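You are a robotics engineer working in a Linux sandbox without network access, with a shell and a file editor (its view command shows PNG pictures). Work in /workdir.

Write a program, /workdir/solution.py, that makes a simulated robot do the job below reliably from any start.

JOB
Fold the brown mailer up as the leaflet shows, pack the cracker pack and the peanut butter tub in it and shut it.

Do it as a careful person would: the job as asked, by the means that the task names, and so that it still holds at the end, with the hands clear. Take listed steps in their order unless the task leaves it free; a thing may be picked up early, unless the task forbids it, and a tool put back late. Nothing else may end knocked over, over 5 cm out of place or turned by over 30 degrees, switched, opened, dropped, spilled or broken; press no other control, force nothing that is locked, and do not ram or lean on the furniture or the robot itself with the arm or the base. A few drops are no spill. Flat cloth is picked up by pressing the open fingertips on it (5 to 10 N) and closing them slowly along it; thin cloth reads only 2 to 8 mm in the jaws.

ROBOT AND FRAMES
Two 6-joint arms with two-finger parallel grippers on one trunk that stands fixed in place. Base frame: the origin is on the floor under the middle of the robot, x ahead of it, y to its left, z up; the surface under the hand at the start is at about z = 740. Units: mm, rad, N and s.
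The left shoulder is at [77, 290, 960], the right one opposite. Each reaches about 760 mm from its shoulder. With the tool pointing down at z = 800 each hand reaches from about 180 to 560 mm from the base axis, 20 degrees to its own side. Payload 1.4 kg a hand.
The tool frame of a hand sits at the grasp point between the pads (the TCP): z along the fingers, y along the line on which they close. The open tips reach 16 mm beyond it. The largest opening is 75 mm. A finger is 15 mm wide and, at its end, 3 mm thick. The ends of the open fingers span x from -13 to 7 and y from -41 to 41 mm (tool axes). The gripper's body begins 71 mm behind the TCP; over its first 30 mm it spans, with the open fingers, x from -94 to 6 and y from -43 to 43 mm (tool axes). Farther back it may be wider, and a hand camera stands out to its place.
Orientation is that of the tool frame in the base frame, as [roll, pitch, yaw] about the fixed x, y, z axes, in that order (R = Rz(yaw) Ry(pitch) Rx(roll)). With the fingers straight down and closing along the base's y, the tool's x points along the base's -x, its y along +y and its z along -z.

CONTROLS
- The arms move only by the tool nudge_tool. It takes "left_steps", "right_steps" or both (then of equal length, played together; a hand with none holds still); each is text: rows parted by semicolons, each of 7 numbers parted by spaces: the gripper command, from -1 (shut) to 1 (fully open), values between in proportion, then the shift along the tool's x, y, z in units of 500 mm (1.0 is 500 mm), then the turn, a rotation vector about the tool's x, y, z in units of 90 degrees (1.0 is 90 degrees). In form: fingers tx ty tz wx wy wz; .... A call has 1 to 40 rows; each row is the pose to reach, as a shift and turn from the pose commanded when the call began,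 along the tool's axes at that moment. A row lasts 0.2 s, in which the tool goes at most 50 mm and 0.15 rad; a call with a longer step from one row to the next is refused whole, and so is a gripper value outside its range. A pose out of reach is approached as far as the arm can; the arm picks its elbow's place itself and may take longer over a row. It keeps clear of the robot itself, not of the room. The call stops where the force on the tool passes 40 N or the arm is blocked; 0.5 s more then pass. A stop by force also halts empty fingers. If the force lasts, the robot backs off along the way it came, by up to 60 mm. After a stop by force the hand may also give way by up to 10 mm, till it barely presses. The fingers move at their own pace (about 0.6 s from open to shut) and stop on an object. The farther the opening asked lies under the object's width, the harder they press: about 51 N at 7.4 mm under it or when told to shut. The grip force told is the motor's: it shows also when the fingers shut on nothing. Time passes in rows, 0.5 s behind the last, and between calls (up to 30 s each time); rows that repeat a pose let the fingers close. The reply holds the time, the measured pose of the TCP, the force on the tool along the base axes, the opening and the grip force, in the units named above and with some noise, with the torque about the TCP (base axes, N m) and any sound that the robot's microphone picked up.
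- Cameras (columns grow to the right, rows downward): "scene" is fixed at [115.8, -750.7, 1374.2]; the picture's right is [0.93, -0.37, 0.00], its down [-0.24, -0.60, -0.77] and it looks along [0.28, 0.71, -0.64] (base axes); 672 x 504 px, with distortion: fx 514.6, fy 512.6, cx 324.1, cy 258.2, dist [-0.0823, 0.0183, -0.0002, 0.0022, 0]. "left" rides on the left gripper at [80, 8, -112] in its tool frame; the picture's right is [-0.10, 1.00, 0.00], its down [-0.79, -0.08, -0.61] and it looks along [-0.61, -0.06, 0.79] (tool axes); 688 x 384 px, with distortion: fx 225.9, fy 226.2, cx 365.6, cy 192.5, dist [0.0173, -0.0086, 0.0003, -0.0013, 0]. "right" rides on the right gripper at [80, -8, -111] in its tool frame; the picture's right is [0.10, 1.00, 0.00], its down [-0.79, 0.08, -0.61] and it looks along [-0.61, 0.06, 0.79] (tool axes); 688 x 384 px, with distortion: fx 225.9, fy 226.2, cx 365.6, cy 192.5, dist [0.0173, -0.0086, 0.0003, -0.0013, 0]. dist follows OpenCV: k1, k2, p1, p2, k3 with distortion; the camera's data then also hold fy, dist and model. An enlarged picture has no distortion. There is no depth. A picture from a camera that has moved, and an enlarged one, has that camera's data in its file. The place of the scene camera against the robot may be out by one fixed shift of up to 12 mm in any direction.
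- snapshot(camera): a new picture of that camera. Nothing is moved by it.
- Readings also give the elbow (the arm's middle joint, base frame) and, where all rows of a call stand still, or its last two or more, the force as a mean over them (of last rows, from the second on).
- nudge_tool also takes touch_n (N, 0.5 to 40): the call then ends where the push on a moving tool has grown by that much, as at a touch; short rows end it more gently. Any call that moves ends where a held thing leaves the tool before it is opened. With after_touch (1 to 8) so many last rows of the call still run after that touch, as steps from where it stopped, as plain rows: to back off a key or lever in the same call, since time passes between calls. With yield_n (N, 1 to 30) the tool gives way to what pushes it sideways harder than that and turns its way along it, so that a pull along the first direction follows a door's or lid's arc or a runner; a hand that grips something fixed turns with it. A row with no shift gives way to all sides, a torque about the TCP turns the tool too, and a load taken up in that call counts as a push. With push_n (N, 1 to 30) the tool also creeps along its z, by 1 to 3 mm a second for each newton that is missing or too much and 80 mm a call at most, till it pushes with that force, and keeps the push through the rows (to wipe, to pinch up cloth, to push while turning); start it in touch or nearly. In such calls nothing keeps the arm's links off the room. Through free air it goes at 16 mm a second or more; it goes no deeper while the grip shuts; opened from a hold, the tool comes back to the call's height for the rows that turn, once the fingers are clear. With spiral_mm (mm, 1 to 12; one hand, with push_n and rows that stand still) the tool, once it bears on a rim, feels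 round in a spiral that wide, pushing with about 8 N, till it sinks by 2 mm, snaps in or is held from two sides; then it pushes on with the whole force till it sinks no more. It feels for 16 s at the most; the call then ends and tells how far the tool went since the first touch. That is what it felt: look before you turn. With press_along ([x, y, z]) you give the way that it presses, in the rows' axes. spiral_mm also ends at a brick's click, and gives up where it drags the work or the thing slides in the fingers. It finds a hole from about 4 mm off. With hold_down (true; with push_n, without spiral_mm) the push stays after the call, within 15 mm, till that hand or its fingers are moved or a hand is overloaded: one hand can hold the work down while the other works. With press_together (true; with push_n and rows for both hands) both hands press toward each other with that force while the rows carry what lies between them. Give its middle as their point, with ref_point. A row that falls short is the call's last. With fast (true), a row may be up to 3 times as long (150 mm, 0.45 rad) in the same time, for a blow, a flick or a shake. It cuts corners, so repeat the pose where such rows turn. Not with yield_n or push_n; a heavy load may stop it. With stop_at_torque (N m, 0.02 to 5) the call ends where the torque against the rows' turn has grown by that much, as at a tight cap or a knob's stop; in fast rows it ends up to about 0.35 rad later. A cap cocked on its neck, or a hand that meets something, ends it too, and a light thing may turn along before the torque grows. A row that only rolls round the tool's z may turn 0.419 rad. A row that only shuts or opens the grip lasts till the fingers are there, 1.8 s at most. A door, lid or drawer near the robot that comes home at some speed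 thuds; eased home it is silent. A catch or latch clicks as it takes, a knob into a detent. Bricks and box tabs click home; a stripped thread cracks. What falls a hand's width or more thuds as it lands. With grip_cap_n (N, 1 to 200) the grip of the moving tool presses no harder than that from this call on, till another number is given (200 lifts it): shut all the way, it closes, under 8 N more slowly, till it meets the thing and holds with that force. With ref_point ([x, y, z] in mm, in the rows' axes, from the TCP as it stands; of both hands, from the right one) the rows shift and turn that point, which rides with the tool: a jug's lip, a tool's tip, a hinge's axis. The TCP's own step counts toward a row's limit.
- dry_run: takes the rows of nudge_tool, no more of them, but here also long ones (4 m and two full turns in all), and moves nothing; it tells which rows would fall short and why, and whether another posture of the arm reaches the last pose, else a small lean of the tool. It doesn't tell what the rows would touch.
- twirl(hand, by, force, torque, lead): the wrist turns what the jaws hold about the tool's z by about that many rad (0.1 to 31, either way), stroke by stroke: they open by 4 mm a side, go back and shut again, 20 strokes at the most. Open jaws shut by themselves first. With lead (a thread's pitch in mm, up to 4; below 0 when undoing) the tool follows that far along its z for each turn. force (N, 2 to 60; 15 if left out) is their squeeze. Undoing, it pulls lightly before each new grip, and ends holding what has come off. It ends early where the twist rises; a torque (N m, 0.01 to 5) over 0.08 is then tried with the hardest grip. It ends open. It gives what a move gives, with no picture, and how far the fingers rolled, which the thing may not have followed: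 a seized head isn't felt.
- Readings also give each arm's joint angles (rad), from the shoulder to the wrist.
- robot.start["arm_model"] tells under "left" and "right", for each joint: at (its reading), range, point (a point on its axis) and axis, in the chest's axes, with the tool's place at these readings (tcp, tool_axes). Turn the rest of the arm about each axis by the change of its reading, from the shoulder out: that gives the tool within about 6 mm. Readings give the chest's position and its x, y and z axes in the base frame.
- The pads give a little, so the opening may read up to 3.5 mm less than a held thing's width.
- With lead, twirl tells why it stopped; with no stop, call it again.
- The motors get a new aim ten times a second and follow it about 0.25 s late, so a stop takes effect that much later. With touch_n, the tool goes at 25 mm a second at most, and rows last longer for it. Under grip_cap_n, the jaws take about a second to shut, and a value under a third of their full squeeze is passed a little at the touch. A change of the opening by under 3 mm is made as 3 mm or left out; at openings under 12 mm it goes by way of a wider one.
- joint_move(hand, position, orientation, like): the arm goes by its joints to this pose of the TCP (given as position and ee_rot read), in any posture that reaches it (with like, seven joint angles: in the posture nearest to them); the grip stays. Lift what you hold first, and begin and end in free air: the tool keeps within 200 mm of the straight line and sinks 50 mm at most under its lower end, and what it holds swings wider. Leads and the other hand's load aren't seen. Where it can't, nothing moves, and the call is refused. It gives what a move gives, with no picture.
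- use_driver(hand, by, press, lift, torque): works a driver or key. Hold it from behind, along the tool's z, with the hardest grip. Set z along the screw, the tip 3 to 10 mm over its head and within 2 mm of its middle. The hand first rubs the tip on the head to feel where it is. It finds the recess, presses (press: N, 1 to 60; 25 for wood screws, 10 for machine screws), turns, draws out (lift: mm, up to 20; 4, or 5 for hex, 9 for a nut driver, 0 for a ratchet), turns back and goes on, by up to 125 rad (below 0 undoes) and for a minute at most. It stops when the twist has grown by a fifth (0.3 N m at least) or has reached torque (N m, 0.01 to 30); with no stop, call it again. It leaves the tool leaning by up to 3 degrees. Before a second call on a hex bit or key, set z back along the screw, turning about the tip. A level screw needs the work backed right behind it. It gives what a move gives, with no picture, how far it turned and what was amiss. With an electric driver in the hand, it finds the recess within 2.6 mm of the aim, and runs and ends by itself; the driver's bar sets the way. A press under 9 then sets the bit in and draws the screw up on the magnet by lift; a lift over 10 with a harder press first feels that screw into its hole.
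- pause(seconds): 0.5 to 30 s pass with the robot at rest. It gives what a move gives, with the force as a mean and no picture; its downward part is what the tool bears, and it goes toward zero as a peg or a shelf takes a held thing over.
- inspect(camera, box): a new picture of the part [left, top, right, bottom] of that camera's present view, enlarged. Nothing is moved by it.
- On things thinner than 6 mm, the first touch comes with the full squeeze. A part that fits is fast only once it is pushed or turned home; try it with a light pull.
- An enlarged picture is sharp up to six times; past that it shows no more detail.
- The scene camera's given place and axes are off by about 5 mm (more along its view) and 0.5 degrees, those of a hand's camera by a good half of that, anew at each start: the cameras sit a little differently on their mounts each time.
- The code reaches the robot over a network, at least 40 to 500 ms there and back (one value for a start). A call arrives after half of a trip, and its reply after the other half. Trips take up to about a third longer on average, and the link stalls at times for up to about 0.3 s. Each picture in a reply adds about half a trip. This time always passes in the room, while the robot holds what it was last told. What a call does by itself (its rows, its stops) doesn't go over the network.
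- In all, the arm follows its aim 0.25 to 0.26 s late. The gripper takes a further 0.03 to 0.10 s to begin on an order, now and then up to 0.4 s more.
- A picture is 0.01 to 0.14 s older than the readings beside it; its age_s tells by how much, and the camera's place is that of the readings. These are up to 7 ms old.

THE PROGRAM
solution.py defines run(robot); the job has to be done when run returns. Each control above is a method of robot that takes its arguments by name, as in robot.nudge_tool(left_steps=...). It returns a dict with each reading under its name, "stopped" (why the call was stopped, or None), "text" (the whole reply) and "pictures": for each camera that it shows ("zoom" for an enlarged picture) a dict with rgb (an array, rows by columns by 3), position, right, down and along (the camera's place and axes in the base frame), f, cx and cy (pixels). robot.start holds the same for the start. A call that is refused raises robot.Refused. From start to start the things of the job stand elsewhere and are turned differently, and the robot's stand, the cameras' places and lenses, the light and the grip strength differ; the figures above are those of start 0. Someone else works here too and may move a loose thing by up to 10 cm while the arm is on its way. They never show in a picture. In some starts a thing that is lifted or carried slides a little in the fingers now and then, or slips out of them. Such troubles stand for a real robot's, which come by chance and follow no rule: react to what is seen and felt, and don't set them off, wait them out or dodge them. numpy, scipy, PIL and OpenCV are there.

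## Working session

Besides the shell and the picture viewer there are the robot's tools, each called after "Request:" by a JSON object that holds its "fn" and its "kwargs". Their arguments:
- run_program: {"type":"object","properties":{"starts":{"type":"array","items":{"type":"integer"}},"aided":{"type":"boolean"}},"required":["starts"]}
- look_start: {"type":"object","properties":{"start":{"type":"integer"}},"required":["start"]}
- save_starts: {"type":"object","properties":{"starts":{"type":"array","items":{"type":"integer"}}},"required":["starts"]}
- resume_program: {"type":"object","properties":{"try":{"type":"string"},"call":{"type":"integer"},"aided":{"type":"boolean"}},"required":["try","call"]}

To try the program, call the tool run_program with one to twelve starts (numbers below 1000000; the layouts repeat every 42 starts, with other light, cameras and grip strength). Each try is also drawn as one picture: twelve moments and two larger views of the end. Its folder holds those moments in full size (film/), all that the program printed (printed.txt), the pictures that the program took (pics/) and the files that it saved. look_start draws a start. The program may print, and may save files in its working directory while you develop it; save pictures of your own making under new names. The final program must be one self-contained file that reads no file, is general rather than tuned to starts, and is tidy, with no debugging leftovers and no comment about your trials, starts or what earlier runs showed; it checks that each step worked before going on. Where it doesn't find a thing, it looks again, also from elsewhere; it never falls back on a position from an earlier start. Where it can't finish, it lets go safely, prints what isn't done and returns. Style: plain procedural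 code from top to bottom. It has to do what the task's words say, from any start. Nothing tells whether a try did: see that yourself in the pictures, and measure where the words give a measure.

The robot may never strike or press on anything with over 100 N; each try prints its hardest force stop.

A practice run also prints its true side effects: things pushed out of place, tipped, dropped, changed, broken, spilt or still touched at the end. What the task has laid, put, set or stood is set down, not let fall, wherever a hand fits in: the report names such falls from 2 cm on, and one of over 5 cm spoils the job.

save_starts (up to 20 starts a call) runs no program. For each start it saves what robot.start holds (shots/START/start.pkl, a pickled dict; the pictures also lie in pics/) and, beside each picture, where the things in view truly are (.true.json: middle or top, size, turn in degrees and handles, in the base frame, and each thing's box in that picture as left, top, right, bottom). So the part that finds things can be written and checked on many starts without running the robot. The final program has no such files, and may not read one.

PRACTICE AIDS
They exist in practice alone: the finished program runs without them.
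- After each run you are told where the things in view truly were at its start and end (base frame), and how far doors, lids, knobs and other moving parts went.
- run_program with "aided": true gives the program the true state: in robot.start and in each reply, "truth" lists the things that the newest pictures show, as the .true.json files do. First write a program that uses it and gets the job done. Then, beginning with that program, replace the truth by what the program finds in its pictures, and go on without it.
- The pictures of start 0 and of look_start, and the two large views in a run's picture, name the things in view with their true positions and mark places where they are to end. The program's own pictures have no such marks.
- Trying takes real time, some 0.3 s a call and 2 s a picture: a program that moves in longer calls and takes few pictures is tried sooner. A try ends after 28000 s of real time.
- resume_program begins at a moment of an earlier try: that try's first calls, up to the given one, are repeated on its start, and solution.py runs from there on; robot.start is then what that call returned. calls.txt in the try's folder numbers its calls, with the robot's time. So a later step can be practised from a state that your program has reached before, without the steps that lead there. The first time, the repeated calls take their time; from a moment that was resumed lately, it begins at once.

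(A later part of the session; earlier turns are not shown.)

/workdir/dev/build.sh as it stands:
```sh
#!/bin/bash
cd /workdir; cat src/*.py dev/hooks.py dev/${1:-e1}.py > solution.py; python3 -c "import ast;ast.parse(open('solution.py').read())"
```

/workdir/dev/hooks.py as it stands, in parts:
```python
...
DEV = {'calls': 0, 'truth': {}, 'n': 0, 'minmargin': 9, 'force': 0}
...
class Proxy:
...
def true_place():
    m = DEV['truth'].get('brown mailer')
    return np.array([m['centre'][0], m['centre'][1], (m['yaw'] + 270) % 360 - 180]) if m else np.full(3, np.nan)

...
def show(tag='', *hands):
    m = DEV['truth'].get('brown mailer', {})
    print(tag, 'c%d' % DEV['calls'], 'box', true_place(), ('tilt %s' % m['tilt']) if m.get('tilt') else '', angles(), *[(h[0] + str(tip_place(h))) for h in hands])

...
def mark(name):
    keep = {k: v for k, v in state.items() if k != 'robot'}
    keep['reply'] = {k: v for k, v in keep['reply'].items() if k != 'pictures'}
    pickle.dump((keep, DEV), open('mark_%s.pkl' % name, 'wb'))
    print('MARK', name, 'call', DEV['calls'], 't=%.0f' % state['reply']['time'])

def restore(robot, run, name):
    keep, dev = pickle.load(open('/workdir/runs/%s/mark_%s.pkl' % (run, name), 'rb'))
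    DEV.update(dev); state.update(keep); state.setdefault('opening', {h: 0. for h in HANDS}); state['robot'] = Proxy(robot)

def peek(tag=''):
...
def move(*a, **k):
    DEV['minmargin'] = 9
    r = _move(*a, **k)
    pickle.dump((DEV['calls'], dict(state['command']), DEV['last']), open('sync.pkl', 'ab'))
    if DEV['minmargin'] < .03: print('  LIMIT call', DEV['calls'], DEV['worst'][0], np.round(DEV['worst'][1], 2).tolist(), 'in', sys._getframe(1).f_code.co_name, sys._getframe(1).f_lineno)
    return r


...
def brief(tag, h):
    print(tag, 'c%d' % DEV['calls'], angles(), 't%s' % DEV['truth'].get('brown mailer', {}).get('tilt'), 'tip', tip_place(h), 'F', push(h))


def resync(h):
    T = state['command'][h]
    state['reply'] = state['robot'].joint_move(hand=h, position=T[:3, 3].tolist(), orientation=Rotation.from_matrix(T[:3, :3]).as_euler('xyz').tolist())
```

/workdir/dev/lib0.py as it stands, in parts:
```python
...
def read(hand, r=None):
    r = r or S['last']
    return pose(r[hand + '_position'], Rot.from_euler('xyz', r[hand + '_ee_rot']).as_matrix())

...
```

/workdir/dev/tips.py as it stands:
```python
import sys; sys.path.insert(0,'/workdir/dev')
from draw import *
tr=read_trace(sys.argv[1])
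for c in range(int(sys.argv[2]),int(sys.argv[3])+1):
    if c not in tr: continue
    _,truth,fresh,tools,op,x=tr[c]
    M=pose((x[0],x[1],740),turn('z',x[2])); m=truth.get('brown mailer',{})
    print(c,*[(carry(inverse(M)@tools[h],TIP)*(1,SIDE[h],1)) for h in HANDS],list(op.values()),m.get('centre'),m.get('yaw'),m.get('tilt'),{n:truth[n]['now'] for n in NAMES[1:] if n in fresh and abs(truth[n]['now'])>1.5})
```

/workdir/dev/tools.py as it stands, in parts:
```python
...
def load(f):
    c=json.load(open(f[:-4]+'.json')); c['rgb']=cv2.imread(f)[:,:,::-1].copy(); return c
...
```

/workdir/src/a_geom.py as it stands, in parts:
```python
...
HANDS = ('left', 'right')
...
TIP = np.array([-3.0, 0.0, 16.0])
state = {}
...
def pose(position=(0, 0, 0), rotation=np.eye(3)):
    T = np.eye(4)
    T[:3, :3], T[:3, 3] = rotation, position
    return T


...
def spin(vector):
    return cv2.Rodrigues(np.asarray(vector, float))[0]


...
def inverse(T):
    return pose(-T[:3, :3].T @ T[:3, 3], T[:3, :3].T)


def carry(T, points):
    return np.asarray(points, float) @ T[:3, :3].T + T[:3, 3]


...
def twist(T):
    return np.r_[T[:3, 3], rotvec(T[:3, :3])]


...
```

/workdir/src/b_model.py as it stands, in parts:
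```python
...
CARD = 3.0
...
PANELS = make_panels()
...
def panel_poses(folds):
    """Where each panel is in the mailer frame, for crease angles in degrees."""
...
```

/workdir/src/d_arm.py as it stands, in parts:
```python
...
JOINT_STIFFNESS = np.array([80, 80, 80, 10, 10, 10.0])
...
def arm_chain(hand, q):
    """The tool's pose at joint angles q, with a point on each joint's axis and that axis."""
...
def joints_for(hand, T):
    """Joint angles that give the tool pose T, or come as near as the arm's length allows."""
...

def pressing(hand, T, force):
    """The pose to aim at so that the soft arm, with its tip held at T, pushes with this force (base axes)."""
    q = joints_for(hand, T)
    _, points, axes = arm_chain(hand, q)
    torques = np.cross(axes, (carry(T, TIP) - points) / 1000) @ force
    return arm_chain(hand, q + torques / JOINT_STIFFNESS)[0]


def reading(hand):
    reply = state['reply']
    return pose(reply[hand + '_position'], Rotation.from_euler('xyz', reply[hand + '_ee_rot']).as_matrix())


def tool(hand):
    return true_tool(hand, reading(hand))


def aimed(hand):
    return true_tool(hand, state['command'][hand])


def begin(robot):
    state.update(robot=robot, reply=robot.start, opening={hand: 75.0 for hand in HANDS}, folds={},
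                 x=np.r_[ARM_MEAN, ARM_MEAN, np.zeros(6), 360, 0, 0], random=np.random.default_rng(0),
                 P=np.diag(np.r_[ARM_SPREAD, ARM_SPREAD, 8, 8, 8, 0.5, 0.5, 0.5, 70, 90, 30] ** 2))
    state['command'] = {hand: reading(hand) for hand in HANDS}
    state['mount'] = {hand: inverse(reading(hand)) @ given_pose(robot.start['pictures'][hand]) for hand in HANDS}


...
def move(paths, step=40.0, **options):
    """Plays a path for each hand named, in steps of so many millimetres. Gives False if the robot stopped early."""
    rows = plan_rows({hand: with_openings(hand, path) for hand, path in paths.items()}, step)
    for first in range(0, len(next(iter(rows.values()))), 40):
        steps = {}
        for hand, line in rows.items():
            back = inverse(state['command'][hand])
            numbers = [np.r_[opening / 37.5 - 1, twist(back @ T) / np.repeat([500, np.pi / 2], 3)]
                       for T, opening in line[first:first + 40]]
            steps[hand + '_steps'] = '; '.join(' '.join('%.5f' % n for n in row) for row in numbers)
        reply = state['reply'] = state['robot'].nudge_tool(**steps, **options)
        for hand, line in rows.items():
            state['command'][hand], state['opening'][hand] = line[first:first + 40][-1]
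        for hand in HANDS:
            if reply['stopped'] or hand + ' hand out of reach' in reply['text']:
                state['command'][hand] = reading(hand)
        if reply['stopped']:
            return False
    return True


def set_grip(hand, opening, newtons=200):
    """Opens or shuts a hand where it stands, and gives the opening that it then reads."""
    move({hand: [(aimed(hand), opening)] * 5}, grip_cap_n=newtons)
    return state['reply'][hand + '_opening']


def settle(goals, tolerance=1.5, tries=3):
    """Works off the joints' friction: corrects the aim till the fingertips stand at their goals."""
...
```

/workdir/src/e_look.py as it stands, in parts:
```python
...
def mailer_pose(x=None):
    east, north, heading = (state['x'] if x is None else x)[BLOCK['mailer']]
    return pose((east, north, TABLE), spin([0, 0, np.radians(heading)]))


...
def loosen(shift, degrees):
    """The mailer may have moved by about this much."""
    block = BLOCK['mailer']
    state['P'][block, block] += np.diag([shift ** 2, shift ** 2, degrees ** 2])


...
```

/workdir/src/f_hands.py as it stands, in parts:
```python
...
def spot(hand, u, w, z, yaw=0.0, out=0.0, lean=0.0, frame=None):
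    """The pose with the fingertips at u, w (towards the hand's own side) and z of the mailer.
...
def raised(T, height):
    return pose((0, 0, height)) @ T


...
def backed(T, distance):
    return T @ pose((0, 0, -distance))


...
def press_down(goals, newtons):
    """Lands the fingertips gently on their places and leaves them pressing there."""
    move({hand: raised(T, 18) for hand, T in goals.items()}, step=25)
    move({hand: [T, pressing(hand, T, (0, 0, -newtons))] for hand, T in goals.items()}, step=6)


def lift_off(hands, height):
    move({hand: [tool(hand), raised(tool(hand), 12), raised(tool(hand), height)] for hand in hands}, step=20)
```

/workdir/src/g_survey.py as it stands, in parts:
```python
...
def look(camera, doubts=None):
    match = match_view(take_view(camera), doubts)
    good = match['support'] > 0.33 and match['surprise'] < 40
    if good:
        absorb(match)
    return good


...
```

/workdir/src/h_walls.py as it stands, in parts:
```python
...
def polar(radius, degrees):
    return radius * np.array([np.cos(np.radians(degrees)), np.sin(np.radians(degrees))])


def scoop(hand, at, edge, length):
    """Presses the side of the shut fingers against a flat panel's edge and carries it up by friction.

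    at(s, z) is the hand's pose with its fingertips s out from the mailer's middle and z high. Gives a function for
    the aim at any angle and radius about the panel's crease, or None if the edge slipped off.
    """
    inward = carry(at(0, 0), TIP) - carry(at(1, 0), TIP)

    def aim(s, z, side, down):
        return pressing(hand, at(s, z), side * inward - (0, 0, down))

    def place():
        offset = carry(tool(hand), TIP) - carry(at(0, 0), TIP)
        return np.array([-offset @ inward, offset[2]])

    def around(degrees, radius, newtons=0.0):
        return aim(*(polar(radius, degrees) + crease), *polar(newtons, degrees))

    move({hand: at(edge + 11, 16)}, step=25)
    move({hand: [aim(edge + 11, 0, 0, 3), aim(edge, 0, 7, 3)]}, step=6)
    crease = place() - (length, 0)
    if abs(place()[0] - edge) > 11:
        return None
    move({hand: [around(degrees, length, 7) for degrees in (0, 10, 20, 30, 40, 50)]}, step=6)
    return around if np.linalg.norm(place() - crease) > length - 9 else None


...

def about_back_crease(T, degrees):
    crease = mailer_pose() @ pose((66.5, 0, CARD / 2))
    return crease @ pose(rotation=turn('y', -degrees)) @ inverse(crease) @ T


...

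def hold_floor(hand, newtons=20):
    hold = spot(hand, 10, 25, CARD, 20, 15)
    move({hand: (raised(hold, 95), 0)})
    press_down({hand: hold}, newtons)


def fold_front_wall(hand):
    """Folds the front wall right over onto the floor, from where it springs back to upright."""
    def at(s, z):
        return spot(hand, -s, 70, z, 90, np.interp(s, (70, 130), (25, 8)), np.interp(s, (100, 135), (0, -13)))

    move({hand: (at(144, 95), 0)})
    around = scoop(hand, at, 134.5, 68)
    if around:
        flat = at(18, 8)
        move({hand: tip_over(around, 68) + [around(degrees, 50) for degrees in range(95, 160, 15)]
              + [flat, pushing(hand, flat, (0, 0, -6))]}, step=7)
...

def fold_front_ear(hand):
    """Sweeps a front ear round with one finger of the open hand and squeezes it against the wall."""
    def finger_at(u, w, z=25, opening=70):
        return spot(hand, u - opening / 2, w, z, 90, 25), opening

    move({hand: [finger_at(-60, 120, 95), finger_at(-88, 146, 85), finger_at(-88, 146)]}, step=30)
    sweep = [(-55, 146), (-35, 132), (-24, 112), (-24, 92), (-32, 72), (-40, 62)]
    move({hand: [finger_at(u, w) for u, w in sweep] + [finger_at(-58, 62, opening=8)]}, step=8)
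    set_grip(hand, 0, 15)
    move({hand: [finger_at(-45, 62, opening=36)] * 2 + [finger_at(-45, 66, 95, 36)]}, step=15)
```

```bash
cd /workdir; for r in runs/0{07,08,09,10,11,12,15,16,17,18,19,20,21,22,23,24,25,26}*; do echo "== $r $(wc -l < $r/printed.txt)"; cat $r/printed.txt | cut -c1-130 | awk '{a[NR]=$0} END{for(i=1;i<=4;i++) print a[int(i*NR/4)]}' ; done
```

```text
== runs/007_start1 23
-145 [ 100.3 -161.8    5.3] [-3.6, -5.3, 4.1] [96.8 -9.6  1.9] rbe=0
-120 [  96.4 -123.    29.7] [-2.2, -1.1, -0.9] rbe=0
back rbe=0
back rbe=0
== runs/008_start1 10
-140 [  96.8 -161.6    5.4] [-0.9, -6.0, 1.6] [97.4  9.1  0.6] [-2.1, 2.1, 13.3] rbe=0
-140 [  96.6 -161.8    6.2] [-0.1, -5.1, 0.7] rbe=0
-130 [  95.9 -134.1   19.6] [-2.1, -0.8, -1.5] rbe=0
back rbe=0
== runs/009_start1 21
c10 ['rbe=2', 'rbe=8', 'rbe=18'] back rbe=3 [350.0, 84.0, 742.0]
o25 0.8597990526283891
flat rbe=4
flat rbe=4
== runs/010_start1 14
60 rbe=20 [-1.2, -6.5, 0.7] back rbe=6
150 rbe=149 [0.2, -0.6, -0.4] back rbe=78
end ([350.0, 84.0, 742.0], -88.0, 0) B=0 L=0 lbe=0 rbe=97 lo=0 lt=-0 li=-0 ro=0 rt=-0 ri=-0 lw=0 rw=0
185 rbe=172 [-3.6, -4.3, 3.1] back rbe=104
== runs/011_start1 16
60 rbe=104 [5.0, 4.5, 1.0] back rbe=104
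10s ([350.0, 84.0, 742.0], -88.0, 0) B=0 L=0 lfe=-0 lbe=0 rbe=104 lo=0 lt=-0 li=-0 ro=-0 rt=-0 lw=0 rw=0
TEXT 
right hand would fall short: row 2 (row 2: the arm would meet the robot's body; short by 133.0 mm and 0.0 rad; no clear posture re
== runs/012_start1 25
left_position: [442.3, 165.3, 756.8]
left_joint angles: [0.25, 0.864, 0.0, 1.515, 0.761, 1.546, 0.808]
right_opening: 0.0
/workdir/runs/012_start1 ['.link', 'solution.py', 'printed.txt'] True
== runs/015_start16 13
0 4 6 [ 94.5 182.1   0.3] [ 95.8 159.6   0.4] [102.  154.2  13.6] rbe=11 [341. -38.  -3.]
12 4 6 [ 95.6 183.3   3.1] [ 99.2 144.7   4.7] [ 97.6 140.8  19.5]  [341. -38.  -3.]
  STOP call 71 stopped in row 6 (right hand): the force on the tool passed its limit at 40 N (the readings are from after the stop
40 4 6 [ 93.9 183.3   4.1] [ 93.3 156.9   5.6] [ 90.1 150.   20.7]  [343.  21.  -2.]
== runs/016_start16 22
in c34 box [334. -40.  -6.]   r[116.  112.6   6.5]
arc 100 c40 box [334. -40.  -6.]   r[65.  88.2 49.1]
arc 150 c45 box [334. -40.  -6.]   r[30.5 88.1 31.5]
MARK back call 50 t=74
== runs/017_start16 12
0 2 6 [ 95.  179.9   0.3] [ 95.3 166.3   1.1] [ 95.2 164.6  13. ] rbe=11 [333. -42.  -7.]
10 2 6 [ 95.  180.6   0.7] [ 95.2 165.4   1.9] [ 95.6 163.8  14.3] rbe=12 [333. -42.  -7.]
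20 2 6 [ 93.8 179.7   1.2] [ 95.3 165.    1.8] [ 95.3 148.7  19.9]  [333. -42.  -7.]
30 2 6 [ 94.  181.    1.3] [ 94.7 165.    2.4] [ 92.8 149.1  20.9]  [333. -42.  -7.]
== runs/018_start16 23
MARK ear call 35 t=57
arc 80 c41 box [334. -40.  -6.]   r[81.2 88.2 46.6]
arc 150 c47 box [333. -40.  -6.]   r[30.8 88.4 30.7]
MARK back call 52 t=79
== runs/019_start16 9
0 2 5 0 w165.9 z0.7 a-0.0 off 0.7 | w165.2 z12.1 a10.0 off 1.4 | w165.2 z12.1 a10.1 off 1.3 | [332. -42.  -7.]
0 4 8 0 w164.5 z0.5 a0.0 off 0.5 | w163.7 z12.7 a10.8 off 1.2 | w163.3 z13.4 a11.5 off 1.1 | [333. -42.  -7.]
6 3 5 0 w164.7 z1.1 a0.0 off 1.1 | w164.2 z11.9 a9.6 off 1.7 | w164.2 z11.8 a9.7 off 1.5 | [333. -41.  -7.]
-6 3 5 20 w175.8 z1.5 a1.1 off 0.3 | w175.6 z11.5 a9.8 off 1.0 | w175.6 z11.5 a9.9 off 0.9 | [333. -41.  -7.]
== runs/020_start16 23
MARK ear call 35 t=58
arc 80 c41 box [335. -40.  -6.] tilt 8 B=2 lfe=8 lbe=8 lo=8 rbe=47 r[ 92.8 101.1  34.7]
arc 150 c47 box [307.  19. -11.]  rbe=36 r[32.9 92.3 25.4]
MARK back call 52 t=81
== runs/021_start16 14
in c40 box [333. -42.  -7.]  rbe=50 r[114.4 109.4   3.5]
arc 80 [-3.4 -6.5  6.8] c44 box [333. -42.  -7.]  rbe=107 r[84.9 94.5 40.3]
PEEK  c48 box [333. -42.  -7.]  rbe=94
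MARK back call 50 t=81
== runs/022_start16 31
rel c33 box [332. -42.  -7.]   r[204.4 178.8  15.9]
in 100 c39 box [332. -37.  -2.]   r[215.2 123.1   4.8]
arc 35 c43 box [332. -36.   0.]   r[157.3  81.5  53.2]
MARK b90 call 46 t=76
== runs/023_start16 16
      lag [-2.7 -0.1 -8.4] F [-0.  -0.1 -2.3]
      lag [ -1.2 -20.2  -6. ] F [ 0.1 -3.4 -3.3]
      lag [ -0.1 -43.6  -3.2] F [ 0.1 -7.2 -2. ]
MARK edge call 40 t=53
== runs/024_start16 29
in 165 c46 box [332. -42.  -7.]  rw=5 r[200.  170.1   2.1]
      lag [-12.1 -23.3   1.3] F [-0.2 -7.7 -2.8]
arc 35 c53 box [335. -36.   0.]  rw=24 r[163.9  88.2  46.5]
MARK b90 call 56 t=80
== runs/025_start16 46
z -4 c69  t0 tip [204.7 143.    1.6] F [ 0.2 -0.1 -0.5]
up 0 c83 rw~9 t0 tip [-92.4  14.7   6.8] F [0.1 0.1 0.5]
a 90 c93 rw~9 t0 tip [-70.3  28.3  55.6] F [-0.2  0.2  0.2]
MARK f100 call 104 t=154
== runs/026_start16 27
up c35 rbe=63 t0 tip [ 92.6 132.8  54.7] F [-0.1 -4.  -3.6]
straddle c47 rbe=91 t0 tip [109.1 103.6  39.8] F [-0.2 -0.6 -1. ]
a 90 c53 B=48 rbe=91 t0 tip [ 44.3 112.4  57.4] F [-3.8 -2.7 -0. ]
later c59 B=13 rbe=91 t0 tip [ 24.8 103.   40.8] F [ 0. -0.  0.]
```

```bash
cd /workdir
python3 - <<'E'
import sys; sys.path.insert(0,'dev')
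from draw import *
f=open('runs/033_start16/sync.pkl','rb'); rows=[]
while True:
    try: rows.append(pickle.load(f))
    except EOFError: break
A=[];B=[]
for c,cmd,r in rows[1:]:
    for h in HANDS:
        T=pose(r[h+'_position'],Rotation.from_euler('xyz',r[h+'_ee_rot']).as_matrix())
        q=joints_for(h,T); T,p,ax=arm_chain(h,q)
        tau=-(np.cross(ax,(T[:3,3]-p)/1000)@r[h+'_wrist_force']+ax@r[h+'_wrist_torque'])
        dq=joints_for(h,cmd[h])-q
        A.append(dq*JOINT_STIFFNESS);B.append(tau)
        if h=='right' or c<76: print(c,h[0],np.round(dq*JOINT_STIFFNESS,2).tolist(),np.round(tau,2).tolist())
A=np.array(A);B=np.array(B)
for j in range(6):
    k=np.polyfit(B[:,j],A[:,j],1); print(j,np.round(k,3).tolist(),np.std(A[:,j]-np.polyval(k,B[:,j])).round(3),np.std(A[:,j]).round(3))
E
```

```text
73 l [0.35, 0.28, 0.04, 0.02, -0.02, 0.05] [-1.06, -1.08, -2.87, -2.17, 0.22, 0.11]
73 r [-0.18, -0.39, -0.34, -0.01, -0.01, 0.04] [0.26, -0.12, -0.23, -0.11, -0.15, 0.05]
74 l [0.01, 0.34, 0.21, 0.0, -0.03, 0.02] [0.07, 0.76, 1.04, 0.54, 0.01, -0.1]
74 r [-0.09, -0.37, -0.32, -0.02, -0.01, 0.05] [0.21, -0.54, -0.72, -0.25, -0.12, 0.06]
75 l [-0.09, 8.27, 4.19, 0.2, 0.91, -0.18] [-0.21, 7.76, 3.87, -0.11, 0.98, -0.25]
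75 r [-0.11, -0.39, -0.26, -0.02, -0.01, 0.04] [-0.05, -0.15, -0.31, -0.17, 0.05, -0.01]
76 r [0.42, 0.0, 0.37, 0.03, -0.07, -0.02] [0.08, 0.31, 0.52, 0.2, -0.08, 0.03]
77 r [0.27, 0.31, 0.29, -0.03, -0.04, 0.04] [0.23, 0.24, 0.16, -0.04, -0.16, 0.02]
78 r [-1.63, 0.23, -2.18, -1.5, 0.75, -0.43] [-1.08, 0.12, -0.93, -0.96, 0.8, -0.25]
79 r [-0.29, -0.32, 0.18, 0.02, -0.06, -0.05] [-0.11, -0.27, -0.57, -0.29, 0.02, -0.08]
80 r [0.07, -0.61, -0.18, 0.0, 0.02, 0.07] [-0.07, -0.65, -1.09, -0.41, 0.06, -0.06]
81 r [0.68, 0.58, -0.05, -0.07, -0.03, 0.1] [-0.57, -0.74, -1.92, -1.03, 0.33, -0.18]
82 r [-0.24, 0.74, -0.78, 0.08, 0.01, -0.06] [-0.3, -0.38, -1.08, -0.63, 0.17, -0.15]
83 r [-0.05, 0.08, -0.09, 0.02, 0.0, -0.03] [-0.13, -0.07, -0.08, -0.01, 0.06, -0.04]
84 r [0.02, -0.72, 0.39, -0.04, -0.01, 0.0] [-0.14, -0.52, -0.92, -0.39, 0.05, -0.09]
85 r [0.03, -0.77, 0.4, -0.04, -0.01, 0.0] [-0.26, -0.02, -0.06, 0.01, 0.15, -0.03]
86 r [-0.31, 0.65, -0.81, 0.06, 0.03, 0.03] [-0.63, -0.35, -0.89, -0.49, 0.38, -0.11]
87 r [-0.1, 0.4, -0.17, -0.02, -0.03, -0.0] [-0.16, -0.72, -2.34, -1.68, 0.03, 0.05]
88 r [-0.18, 0.81, -0.13, -0.01, -0.02, -0.01] [0.28, 0.16, -0.54, -0.52, -0.05, 0.07]
89 r [0.14, 7.41, 3.54, -0.16, 0.83, -0.17] [0.17, 7.63, 4.72, 0.33, 0.83, -0.27]
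90 r [0.06, 7.44, 3.48, -0.15, 0.83, -0.18] [-0.37, 7.2, 4.07, 0.03, 1.01, -0.24]
91 r [0.04, 7.43, 3.5, -0.15, 0.83, -0.18] [0.23, 7.27, 4.11, 0.03, 0.81, -0.22]
92 r [0.04, 7.43, 3.5, -0.15, 0.83, -0.18] [-0.01, 7.3, 4.29, 0.12, 0.87, -0.23]
93 r [0.04, 7.43, 3.5, -0.15, 0.83, -0.18] [-0.18, 7.05, 4.04, 0.07, 0.86, -0.17]
94 r [-0.2, -0.64, 0.07, -0.05, 0.03, -0.03] [0.88, -0.23, 0.95, 1.05, -0.38, 0.16]
95 r [-0.45, -0.47, -0.31, 0.03, 0.02, -0.06] [-0.24, -0.37, -0.08, 0.19, 0.14, -0.09]
0 [0.244, -0.03] 0.293 0.305
1 [1.01, 0.139] 0.532 3.793
2 [0.808, 0.299] 0.772 2.014
3 [0.086, 0.007] 0.244 0.249
4 [0.876, 0.0] 0.118 0.413
5 [0.581, -0.021] 0.069 0.104
```

```bash
cd /workdir; python3 - <<'E'
s=open('src/d_arm.py').read()
s=s.replace('''def pressing(hand, T, force):
    """The pose to aim at so that the soft arm, with its tip held at T, pushes with this force (base axes)."""''','''def pressing(hand, T, force, point=TIP):
    """The pose to aim at so that the soft arm, held at T, pushes with this force (base axes) at a point of the tool."""''')
s=s.replace("(carry(T, TIP) - points) / 1000) @ force","(carry(T, point) - points) / 1000) @ force")
s=s.replace('''                state['command'][hand] = reading(hand)
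''','''                state['command'][hand] = reading(hand)
                state['unsure'].add(hand)
''')
s=s.replace("opening={hand: 75.0 for hand in HANDS}, folds={},","opening={hand: 75.0 for hand in HANDS}, folds={}, unsure=set(),")
open('src/d_arm.py','w').write(s)
s=open('dev/hooks.py').read()
s=s.replace("state['robot'] = Proxy(robot)\n","state.setdefault('unsure', set()); state['robot'] = Proxy(robot)\n")
s=s.replace("    pickle.dump((DEV['calls'], dict(state['command']), DEV['last']), open('sync.pkl', 'ab'))\n","")
open('dev/hooks.py','w').write(s)
E
cat > dev/e1.py <<'E'

def about(T,name,degrees):
    _,point,axis,_=PANELS[name]
    crease = mailer_pose() @ pose((*point, CARD / 2))
    return crease @ pose(rotation=spin(np.radians(degrees)*np.r_[axis,0.])) @ inverse(crease) @ T

def prise(hand,T,name,N=18,G=12):
    thumb=min((TIP+(0,39,0),TIP-(0,39,0)),key=lambda p:np.linalg.norm(carry(inverse(mailer_pose())@T,p)[:2]))
    move({hand:(raised(T,90),75)}); move({hand:raised(T,10)},step=25); settle({hand:raised(T,8)},1.0); brief('above',hand)
    off=carry(aimed(hand),TIP)-carry(tool(hand),TIP); off[2]=0
    move({hand:[pose(off)@T,pressing(hand,T,(0,0,-N),.35*thumb+.65*TIP)]},step=5); brief('land',hand)
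    print('   tilt',np.degrees(twist(inverse(T)@tool(hand))[3:]))
    print('   grip',set_grip(hand,55,G),state['reply'][hand+'_grip_force']); brief('grip',hand)
    T0=pose(carry(tool(hand),TIP)-carry(T,TIP)+(0,0,2))@T
    for a,b in ((0,10),(10,25),(25,45)):
        move({hand:[pressing(hand,about(T0,name,d),(0,0,-N),thumb) for d in np.linspace(a,b,4)]},step=6); brief(b,hand)
        print('     ',state['reply'][hand+'_opening'],true_place())
    T1=about(T0,name,45)
    move({hand:[pressing(hand,T1,(0,0,-3),thumb),(T1,75),(T1,75),(T1,75),backed(T1,30),raised(T,110)]},step=15); brief('off',hand)

def run(robot):
    restore(robot,'033_start16','pre')
    move({'left':spot('left',0,220,130,30,10,10)})
    prise('right',spot('right',-101,50,1.5,90,0,2.2),'front')
    loosen(3,1); state['folds']['front']=15; look('right',{'front':10})
    prise('right',spot('right',0,216.5,1.5,0,2.2,0),'right inner')
E
dev/build.sh
```

```text
(no output)
```

Request:
{"fn": "resume_program", "kwargs": {"try": "033_start16", "call": 72, "aided": true}}

```text
start 16: the program ran to its end; ended at 167 s after 21 calls; force stops 0; side effects: none; picture: runs/035_start16/film.png
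truly, at the start (base frame, mm): brown mailer middle [317.0, -63.0, 741.0], turned -121.0 degrees; cracker pack middle [428.0, -468.0, 749.0], turned 176.0 degrees; brown mailer inside top [321.0, -65.0, 743.0], turned -121.0 degrees; peanut butter tub middle [460.0, 274.0, 752.0], turned -111.0 degrees; brown mailer left front ear middle [302.0, 104.0, 741.0], turned to -0.0 degrees (shut 90.0, open 0.0); brown mailer left outer wall middle [392.0, 60.0, 741.0], turned to 0.0 degrees (shut 90.0, open 0.0); brown mailer left wall top middle [411.0, 92.0, 741.0], turned to 0.0 degrees (shut 90.0, open 0.0); brown mailer left inner wall middle [431.0, 124.0, 741.0], turned to 0.0 degrees (shut 90.0, open 0.0); brown mailer front wall middle [231.0, -10.0, 741.0], turned to 0.0 degrees (shut 90.0, open 0.0); brown mailer right outer wall middle [243.0, -185.0, 741.0], turned to 0.0 degrees (shut 90.0, open 0.0); brown mailer right back ear middle [333.0, -230.0, 741.0], turned to 0.0 degrees (shut 90.0, open 0.0); brown mailer left back ear middle [473.0, 1.0, 741.0], turned to 0.0 degrees (shut 90.0, open 0.0); brown mailer right wall top middle [223.0, -217.0, 741.0], turned to 0.0 degrees (shut 90.0, open 0.0); brown mailer right inner wall middle [204.0, -249.0, 741.0], turned to 0.0 degrees (shut 90.0, open 0.0); brown mailer right front ear middle [162.0, -126.0, 741.0], turned to -0.0 degrees (shut 90.0, open 0.0); brown mailer back wall middle [404.0, -115.0, 741.0], turned to -0.0 degrees (shut 90.0, open 0.0)
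truly, at the end (base frame, mm): brown mailer middle [364.0, -45.0, 742.0], turned -89.0 degrees; cracker pack middle [428.0, -468.0, 749.0], turned 176.0 degrees; brown mailer inside top [368.0, -45.0, 743.0], turned -89.0 degrees; peanut butter tub middle [460.0, 274.0, 752.0], turned -111.0 degrees; brown mailer right inner wall middle [368.0, -262.0, 750.0], turned to 15.4 degrees (shut 90.0, open 0.0); brown mailer right wall top middle [367.0, -226.0, 742.0], turned to -0.7 degrees (shut 90.0, open 0.0); brown mailer right outer wall middle [366.0, -188.0, 742.0], turned to 0.1 degrees (shut 90.0, open 0.0); brown mailer right front ear middle [268.0, -182.0, 751.0], turned to 0.0 degrees (shut 90.0, open 0.0); brown mailer right back ear middle [442.0, -148.0, 785.0], turned to 90.7 degrees (shut 90.0, open 0.0); brown mailer left inner wall middle [360.0, 173.0, 742.0], turned to -0.0 degrees (shut 90.0, open 0.0); brown mailer left wall top middle [361.0, 136.0, 742.0], turned to 0.3 degrees (shut 90.0, open 0.0); brown mailer left outer wall middle [362.0, 98.0, 742.0], turned to 0.0 degrees (shut 90.0, open 0.0); brown mailer left back ear middle [438.0, 62.0, 785.0], turned to 88.8 degrees (shut 90.0, open 0.0); brown mailer left front ear middle [263.0, 88.0, 751.0], turned to 0.0 degrees (shut 90.0, open 0.0); brown mailer right lid wing middle [543.0, -165.0, 819.0], turned to 0.1 degrees (shut 90.0, open 0.0); brown mailer left lid wing middle [539.0, 81.0, 819.0], turned to 0.1 degrees (shut 90.0, open 0.0)
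truly, parts that move: brown mailer left front ear turns from 90 (shut) to 0 (open) degrees: -0 at the start, -0 to -0 on the way, 0 at the end; brown mailer left outer wall turns from 90 (shut) to 0 (open) degrees: 0 at the start, 0 to 0.1 on the way, 0 at the end; brown mailer left wall top turns from 90 (shut) to 0 (open) degrees: 0 at the start, 0 to 0.3 on the way, 0.3 at the end; brown mailer left inner wall turns from 90 (shut) to 0 (open) degrees: 0 at the start, 0 to 0 on the way, -0 at the end; brown mailer front wall turns from 90 (shut) to 0 (open) degrees: 0 at the start, 0 to 43.8 on the way, 17.2 at the end; brown mailer right outer wall turns from 90 (shut) to 0 (open) degrees: 0 at the start, -0.1 to 0.1 on the way, 0.1 at the end; brown mailer right back ear turns from 90 (shut) to 0 (open) degrees: 0 at the start, 0 to 93 on the way, 90.7 at the end; brown mailer left back ear turns from 90 (shut) to 0 (open) degrees: 0 at the start, 0 to 88.8 on the way, 88.8 at the end
above c77 B=35 lbe=89 rbe=91 t0 tip [-101.1   50.1   10.1] F [ 0.1  0.1 -0.3]
land c78 B=35 lbe=89 rbe=91 t0 tip [-103.7   49.8    1.1] F [ -0.9   0.  -17.9]
   tilt [-0.6 -0.2  0.3]
   grip 66.1 8.1
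grip c79 B=35 lbe=89 rbe=91 t0 tip [-102.5   50.     1. ] F [ -1.1  -0.1 -17.8]
10 c80 F=9 B=35 lbe=89 rbe=91 t0 tip [-103.    50.2    6.7] F [ -3.   -0.5 -14.7]
      62.7 [362. -48.   1.]
25 c81 F=24 B=35 lbe=89 rbe=91 t0 tip [-98.9  49.6  15. ] F [ -1.8  -0.7 -13.8]
      62.7 [362. -48.   1.]
45 c82 F=44 B=35 lbe=89 rbe=91 t0 tip [-90.4  49.6  24.3] F [  0.1  -0.8 -13.7]
      62.7 [362. -48.   1.]
  LIMIT call 83 right [0.62, 1.05, 1.21, 1.54, 1.19, -1.12] in prise 1062
off c83 F=17 B=36 lbe=89 rbe=91 t0 tip [-100.3   50.3  111.5] F [ 0.1 -0.  -1.1]
  look 84 right ok sup 0.56 surp 2 est-true [-4.   4.4  1. ] F=16(17)
above c87 F~17 B~36 lbe=89 rbe=91 t0 tip [  0.3 216.5  10.4] F [ 0.  -0.1 -2.9]
land c88 F~17 B~36 lbe=89 rbe=91 t0 tip [ -0.4 216.9   0. ] F [ -0.2   1.  -17.3]
   tilt [ 0.3  0.  -0.2]
   grip 70.3 13.5
grip c89 F~17 B~36 lbe=89 rbe=91 t0 tip [ -0.4 216.3   0.1] F [ -0.2   1.  -18.2]
10 c90 F~17 B~36 lbe=89 rbe=91 rt=2 ri=8 t0 tip [ -0.5 215.5   6.3] F [ -0.    2.8 -15.7]
      69.9 [363. -48.   1.]
25 c91 F~17 B~36 lbe=89 rbe=91 rt=9 ri=17 t0 tip [ -0.4 211.9  14.8] F [  0.4   1.8 -13.8]
      69.5 [363. -48.   1.]
45 c92 F=17 B~36 lbe=89 rbe=93 rt=7 ri=41 t0 tip [ -0.2 204.2  24. ] F [  0.5   1.4 -15.6]
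      67.6 [363. -48.   1.]
  STOP call 93 stopped in row 4 (right hand): the held thing left the tool; the commanded pose is now the measured one
off c93 F~17 B~36 lbe=89 rbe=91 ri=15 t0 tip [  0.6 206.4  25. ] F [ 0. -0.  0.]
```

```bash
cd /workdir
python3 - <<'E'
s=open('src/h_walls.py').read()
a=s.index('def scoop'); b=s.index('def about_back_crease')
new='''def about_crease(T, name, degrees):
    """T carried round with a panel as that is turned on by so many degrees."""
    _, point, axis, _ = PANELS[name]
    crease = mailer_pose() @ panel_poses(state['folds'])[name] @ pose((*point, CARD / 2))
    return crease @ pose(rotation=spin(np.radians(degrees) * np.r_[axis, 0.0])) @ inverse(crease) @ T


def prise(hand, astride, name, degrees):
    """Lifts a flat panel: one finger presses behind its crease, the other grips its edge, and the wrist turns."""
    place = inverse(mailer_pose()) @ astride
    thumb = min((TIP + (0, 39, 0), TIP - (0, 39, 0)), key=lambda p: np.linalg.norm(carry(place, p)[:2]))
    move({hand: (raised(astride, 90), 75)})
    move({hand: raised(astride, 10)}, step=25)
    settle({hand: raised(astride, 8)}, 1.0)
    lag = (carry(aimed(hand), TIP) - carry(tool(hand), TIP)) * (1, 1, 0)
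    move({hand: [pose(lag) @ astride, pressing(hand, astride, (0, 0, -18), 0.35 * thumb + 0.65 * TIP)]}, step=5)
    set_grip(hand, 50, 12)
    start = pose(carry(tool(hand), TIP) - carry(astride, TIP) + (0, 0, 2)) @ astride
    arc = [about_crease(start, name, angle) for angle in np.linspace(0, degrees, 10)]
    move({hand: [pressing(hand, T, (0, 0, -18), thumb) for T in arc]}, step=6)
    set_grip(hand, 75)
    move({hand: [arc[-1], backed(arc[-1], 20), raised(arc[5], 50), raised(astride, 100)]}, step=15)


def push_over(hand, at, crease, length, start):
    """Takes a raised panel by its edge with the side of the shut fingers and folds it flat onto its neighbour.

    at(s, z) is the hand's pose with its fingertips s out from the mailer's middle and z high.
    """
    inward = carry(at(0, 0), TIP) - carry(at(1, 0), TIP)
    overlap = min(18, length * np.sin(np.radians(start)) - 5)
    path = []
    for degrees in np.r_[np.linspace(start, 90, 8), 105, 120, 135, 150]:
        s, z = polar(length, degrees) + (crease + 5, -overlap) if degrees <= 90 else polar(length - 18, degrees) + (crease, 3)
        side, down = polar(np.interp(degrees, (40, 75), (5, 1)), min(degrees, 60))
        path.append(pressing(hand, at(s, z), side * inward - (0, 0, down)))
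    s, z = polar(length, start) + (crease + 16, -overlap)
    flat = crease - length + 18
    move({hand: [at(s, 95), at(s, z + 12)]}, step=25)
    move({hand: [at(s, z)] + path + [at(flat, 7), pressing(hand, at(flat, 7), (0, 0, -5))]}, step=7)
    move({hand: [at(flat, 8), at(flat + 3, 45), at(flat + 20, 95)]}, step=15)


'''
s=s[:a]+new+s[b:]
a=s.index('def hold_floor'); b=s.index('def fold_front_ear')
s=s[:a]+'''def hold_floor(hand, newtons=20):
    hold = spot(hand, 28, 55, CARD, 90, 25)
    move({hand: (raised(hold, 110), 0)})
    press_down({hand: hold}, newtons)


def fold_front_wall(hand):
    """Folds the front wall right over onto the floor, from where it springs back to upright."""
    def at(s, z):
        return spot(hand, -s, 75, z, 90, 25, np.interp(s, (100, 140), (0, -12)))

    move({hand: (at(140, 100), 0)})
    push_over(hand, at, 66.5, 68, state['folds']['front'])


'''+s[b:]
open('src/h_walls.py','w').write(s)
E
cat > dev/e1.py <<'E'

def run(robot):
    restore(robot,'033_start16','pre')
    move({'left':spot('left',0,220,130,30,10,10)})
    prise('right',spot('right',-101,50,1.5,90,0,2.2),'front',50); show('prised')
    loosen(3,1); state['folds']['front']=18; look('right',{'front':10})
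    move({'right':(spot('right',-100,90,110,90,20),0)})
    hold_floor('left')
    fold_front_wall('right'); show('front'); state['folds']['front']=90
    mark('front')
    fold_front_ear('right'); show('ear')
    lift_off(['left'],100); move({k:spot(k,-20,140,110,60,20) for k in HANDS})
    hold_floor('right')
    fold_front_ear('left'); show('ear')
    lift_off(['right'],100)
    move({k:(spot(k,30,140,130,10,10,0),0) for k in HANDS})
    D={'left back ear':4,'right back ear':4,'back':6}
    state['folds'].update({'left front ear':91,'right front ear':91}); D.update({'left front ear':8,'right front ear':8,'front':6}); loosen(3,2)
    look('left',D); look('right',D); show()
    mark('fronts')
E
dev/build.sh
```

```text
(no output)
```

Request:
{"fn": "resume_program", "kwargs": {"try": "033_start16", "call": 72, "aided": true}}

```text
start 16: the program ran to its end; ended at 209 s after 36 calls; force stops 0; side effects: none; picture: runs/036_start16/film.png
truly, at the start (base frame, mm): brown mailer middle [317.0, -63.0, 741.0], turned -121.0 degrees; cracker pack middle [428.0, -468.0, 749.0], turned 176.0 degrees; brown mailer inside top [321.0, -65.0, 743.0], turned -121.0 degrees; peanut butter tub middle [460.0, 274.0, 752.0], turned -111.0 degrees; brown mailer left front ear middle [302.0, 104.0, 741.0], turned to -0.0 degrees (shut 90.0, open 0.0); brown mailer left outer wall middle [392.0, 60.0, 741.0], turned to 0.0 degrees (shut 90.0, open 0.0); brown mailer left wall top middle [411.0, 92.0, 741.0], turned to 0.0 degrees (shut 90.0, open 0.0); brown mailer left inner wall middle [431.0, 124.0, 741.0], turned to 0.0 degrees (shut 90.0, open 0.0); brown mailer front wall middle [231.0, -10.0, 741.0], turned to 0.0 degrees (shut 90.0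, open 0.0); brown mailer right outer wall middle [243.0, -185.0, 741.0], turned to 0.0 degrees (shut 90.0, open 0.0); brown mailer right back ear middle [333.0, -230.0, 741.0], turned to 0.0 degrees (shut 90.0, open 0.0); brown mailer left back ear middle [473.0, 1.0, 741.0], turned to 0.0 degrees (shut 90.0, open 0.0); brown mailer right wall top middle [223.0, -217.0, 741.0], turned to 0.0 degrees (shut 90.0, open 0.0); brown mailer right inner wall middle [204.0, -249.0, 741.0], turned to 0.0 degrees (shut 90.0, open 0.0); brown mailer right front ear middle [162.0, -126.0, 741.0], turned to -0.0 degrees (shut 90.0, open 0.0); brown mailer back wall middle [404.0, -115.0, 741.0], turned to -0.0 degrees (shut 90.0, open 0.0)
truly, at the end (base frame, mm): brown mailer middle [374.0, -40.0, 741.0], turned -89.0 degrees; cracker pack middle [428.0, -468.0, 749.0], turned 176.0 degrees; brown mailer inside top [378.0, -40.0, 743.0], turned -89.0 degrees; peanut butter tub middle [460.0, 274.0, 752.0], turned -111.0 degrees; brown mailer left back ear middle [448.0, 67.0, 785.0], turned to 88.7 degrees (shut 90.0, open 0.0); brown mailer right back ear middle [453.0, -143.0, 785.0], turned to 90.2 degrees (shut 90.0, open 0.0); brown mailer right outer wall middle [378.0, -183.0, 742.0], turned to 0.5 degrees (shut 90.0, open 0.0); brown mailer left outer wall middle [371.0, 103.0, 742.0], turned to 0.3 degrees (shut 90.0, open 0.0); brown mailer right wall top middle [379.0, -221.0, 742.0], turned to 0.0 degrees (shut 90.0, open 0.0); brown mailer left wall top middle [370.0, 140.0, 742.0], turned to 0.2 degrees (shut 90.0, open 0.0); brown mailer right inner wall middle [380.0, -258.0, 742.0], turned to -0.1 degrees (shut 90.0, open 0.0); brown mailer left inner wall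 middle [369.0, 178.0, 742.0], turned to -0.0 degrees (shut 90.0, open 0.0); brown mailer left lid wing middle [549.0, 87.0, 818.0], turned to 0.1 degrees (shut 90.0, open 0.0); brown mailer right lid wing middle [555.0, -159.0, 818.0], turned to 0.1 degrees (shut 90.0, open 0.0); brown mailer right front ear middle [279.0, -178.0, 750.0], turned to -0.2 degrees (shut 90.0, open 0.0); brown mailer left front ear middle [272.0, 92.0, 750.0], turned to 0.0 degrees (shut 90.0, open 0.0)
truly, parts that move: brown mailer left front ear turns from 90 (shut) to 0 (open) degrees: -0 at the start, -0 to -0 on the way, 0 at the end; brown mailer left outer wall turns from 90 (shut) to 0 (open) degrees: 0 at the start, 0 to 0.4 on the way, 0.3 at the end; brown mailer left wall top turns from 90 (shut) to 0 (open) degrees: 0 at the start, 0 to 0.3 on the way, 0.2 at the end; brown mailer left inner wall turns from 90 (shut) to 0 (open) degrees: 0 at the start, 0 to 0 on the way, -0 at the end; brown mailer front wall turns from 90 (shut) to 0 (open) degrees: 0 at the start, 0 to 48.8 on the way, 15.1 at the end; brown mailer right outer wall turns from 90 (shut) to 0 (open) degrees: 0 at the start, 0 to 0.5 on the way, 0.5 at the end; brown mailer right back ear turns from 90 (shut) to 0 (open) degrees: 0 at the start, 0 to 90.7 on the way, 90.2 at the end; brown mailer left back ear turns from 90 (shut) to 0 (open) degrees: 0 at the start, 0 to 88.8 on the way, 88.7 at the end
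  LIMIT call 82 right [0.61, 1.14, 1.12, 1.63, 1.16, -1.17] in prise 816
prised c82 box [370. -45.   1.]  F=19 B~35 lbe=89 rbe=91
  look 83 right ok sup 0.59 surp 8 est-true [-5.6  4.7  1. ] F=18(19)
front c91 box [380. -48.   6.]  F=20 B=36 lbe=89 rbe=90
MARK front call 91 t=170
ear c95 box [374. -40.   1.]  F=15 B=35 lbe=89 rbe=90
ear c104 box [374. -40.   1.]  F=15 B=35 lbe=89 rbe=90
  look 107 left ok sup 0.38 surp 2 est-true [-5.8  2.   1.6] lbe=87(89) rbe=91(90) B=34(35) lfe=99(0) rfe=92(-0) F=92(15)
  look 108 right ok sup 0.41 surp 2 est-true [-4.9  2.8  1.7] lbe=88(89) rbe=90(90) B=35(35) lfe=95(0) rfe=101(-0) F=91(15)
 c108 box [374. -40.   1.]  F~15 B~35 lbe=89 rbe=90
MARK fronts call 108 t=209
```

```bash
cd /workdir; python3 dev/tips.py 036 78 92 | cut -c1-170; python3 dev/draw.py 036 89,90 rt 1.0 "(-60,-20,60)"
```

```text
78 [ -0.1 220.3 129.2] [-104.2   50.4    0.9] [0.0, 74.9] [363.0, -48.0, 741.0] -89.0 0 {'back': 35.4, 'left back ear': 88.8, 'right back ear': 90.7}
79 [  0.  220.3 129.3] [-102.6   50.7    1. ] [0.0, 66.1] [362.0, -48.0, 742.0] -89.0 0 {'back': 35.3, 'left back ear': 88.8, 'right back ear': 90.7}
80 [  0.1 220.3 129.4] [-87.3  50.6  25. ] [0.0, 65.4] [362.0, -48.0, 741.0] -89.0 0 {'front': 48.8, 'back': 35.3, 'left back ear': 88.8, 'right back ear': 90.7}
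81 [  0.1 220.3 129.4] [-89.5  50.6  28.3] [0.0, 73.7] [362.0, -48.0, 742.0] -89.0 0 {'front': 19.4, 'back': 35.3, 'left back ear': 88.8, 'right back ear': 90.7}
82 [  0.  220.1 129.4] [-101.2   50.1  102.1] [0.0, 74.9] [370.0, -45.0, 741.0] -89.0 0 {'front': 19.4, 'left back ear': 88.8, 'right back ear': 90.6}
83 [  0.  220.1 129.4] [-101.2   50.1  102.1] [0.0, 74.9] [370.0, -45.0, 741.0] -89.0 0 {'front': 19.4, 'left back ear': 88.8, 'right back ear': 90.6}
84 [ -7.7 217.7 129.5] [-100.2   89.9  111.3] [0.0, 0.0] [370.0, -45.0, 741.0] -89.0 0 {'front': 19.4, 'left back ear': 88.8, 'right back ear': 90.6}
85 [ 29.6  56.8 114.1] [-100.3   89.9  111.3] [0.0, 0.0] [370.0, -45.0, 741.0] -89.0 0 {'front': 19.4, 'back': 35.2, 'left back ear': 88.8, 'right back ear': 90.6}
86 [29.2 55.3 24.3] [-100.4   89.8  111.3] [0.0, 0.0] [370.0, -45.0, 741.0] -89.0 0 {'front': 19.4, 'back': 35.2, 'left back ear': 88.8, 'right back ear': 90.6}
87 [26.3 58.3  3.2] [-100.4   89.9  111.3] [0.0, 0.0] [370.0, -45.0, 741.0] -89.0 0 {'front': 19.4, 'back': 35.2, 'left back ear': 88.8, 'right back ear': 90.6}
88 [25.9 57.6  3.3] [-137.6   74.6  102. ] [0.0, 0.0] [370.0, -45.0, 741.0] -89.0 0 {'front': 19.4, 'back': 35.2, 'left back ear': 88.8, 'right back ear': 90.6}
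89 [26.  57.6  3.3] [-144.4   76.2   18.5] [0.0, 0.0] [370.0, -45.0, 741.0] -89.0 0 {'front': 19.4, 'back': 35.2, 'left back ear': 88.8}
90 [29.7 57.4  3.2] [-19.9  75.9   7.1] [0.0, 0.0] [380.0, -48.0, 741.0] -84.0 0 {'front': 20.3, 'back': 35.7, 'left back ear': 88.8, 'right back ear': 90.4}
91 [29.7 57.4  3.2] [-37.8  76.   92.8] [0.0, 0.0] [380.0, -48.0, 741.0] -84.0 0 {'front': 20.3, 'back': 35.7, 'left back ear': 88.8, 'right back ear': 90.4}
92 [29.7 57.5  3.2] [-121.9  144.6   26.4] [0.0, 69.5] [380.0, -48.0, 741.0] -84.0 0 {'front': 20.3, 'back': 35.7, 'left back ear': 88.8}
```

View /tmp/a.png

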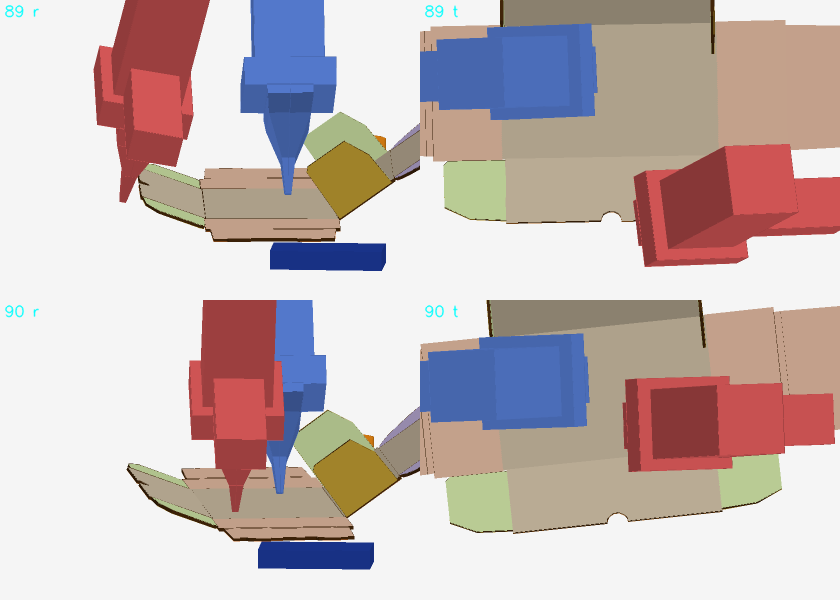

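```bash
cd /workdir; python3 - <<'E'
s=open('src/h_walls.py').read()
a=s.index('def push_over'); b=s.index('def about_back_crease')
s=s[:a]+'''def push_over(hand, at, crease, length, start, stiffness):
    """Takes a raised panel by its edge with the pad of one finger and folds it flat onto its neighbour.

    at(s, z) is the hand's pose with the middle of its fingertips s out from the mailer's middle and z high;
    stiffness is the force at the edge for each degree that the crease is strained.
    """
    inward = carry(at(0, 0), TIP) - carry(at(1, 0), TIP)

    def pad_at(s, z, opening, force=(0, 0)):
        return pressing(hand, at(s - opening / 2, z), force[0] * inward - (0, 0, force[1])), opening

    overlap = min(15, length * np.sin(np.radians(start)) - 7)
    path = []
    for degrees in np.r_[np.linspace(start, 90, 8), 105, 120, 135, 150, 165, 176]:
        spring = stiffness * min(degrees - start, 11 + 0.4 * degrees) * (1 if degrees <= 90 else 1.3)
        force = polar(spring, degrees - 90) + polar(np.interp(degrees, (35, 70), (3.5, 0)), degrees)
        s, z = polar(length, degrees) + (1, -overlap) if degrees <= 90 else polar(length - 16, degrees) + (0, 3)
        path.append(pad_at(crease + s, z, np.interp(degrees, (25, 75), (70, 32)), force))
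    s, z = polar(length, start) + (crease + 10, -overlap)
    move({hand: [pad_at(s, 95, 70), pad_at(s, z + 12, 70)]}, step=25)
    move({hand: [pad_at(s, z, 70)] + path}, step=7)
    flat = crease - length + 16
    move({hand: [pad_at(flat, 8, 32), pad_at(flat + 12, 40, 32), pad_at(crease + 8, 60, 50), pad_at(crease + 14, 100, 50)]}, step=15)


'''+s[b:]
s=s.replace("move({hand: [arc[-1], backed(arc[-1], 20), raised(arc[5], 50), raised(astride, 100)]}, step=15)","move({hand: [tool(hand), raised(arc[-2], 22), raised(arc[4], 60), raised(astride, 100)]}, step=15)")
s=s.replace("""        return spot(hand, -s, 75, z, 90, 25, np.interp(s, (100, 140), (0, -12)))

    move({hand: (at(140, 100), 0)})
    push_over(hand, at, 66.5, 68, state['folds']['front'])""","""        return spot(hand, -s, 65, z, 90, 25)

    push_over(hand, at, 66.5, 68, state['folds']['front'], 0.085)""")
s=s.replace("def hold_floor(hand, newtons=20):\n    hold = spot(hand, 28, 55, CARD, 90, 25)","def hold_floor(hand, newtons=25):\n    hold = spot(hand, 30, 55, CARD, 90, 25)")
open('src/h_walls.py','w').write(s)
E
dev/build.sh
```

```text
(no output)
```

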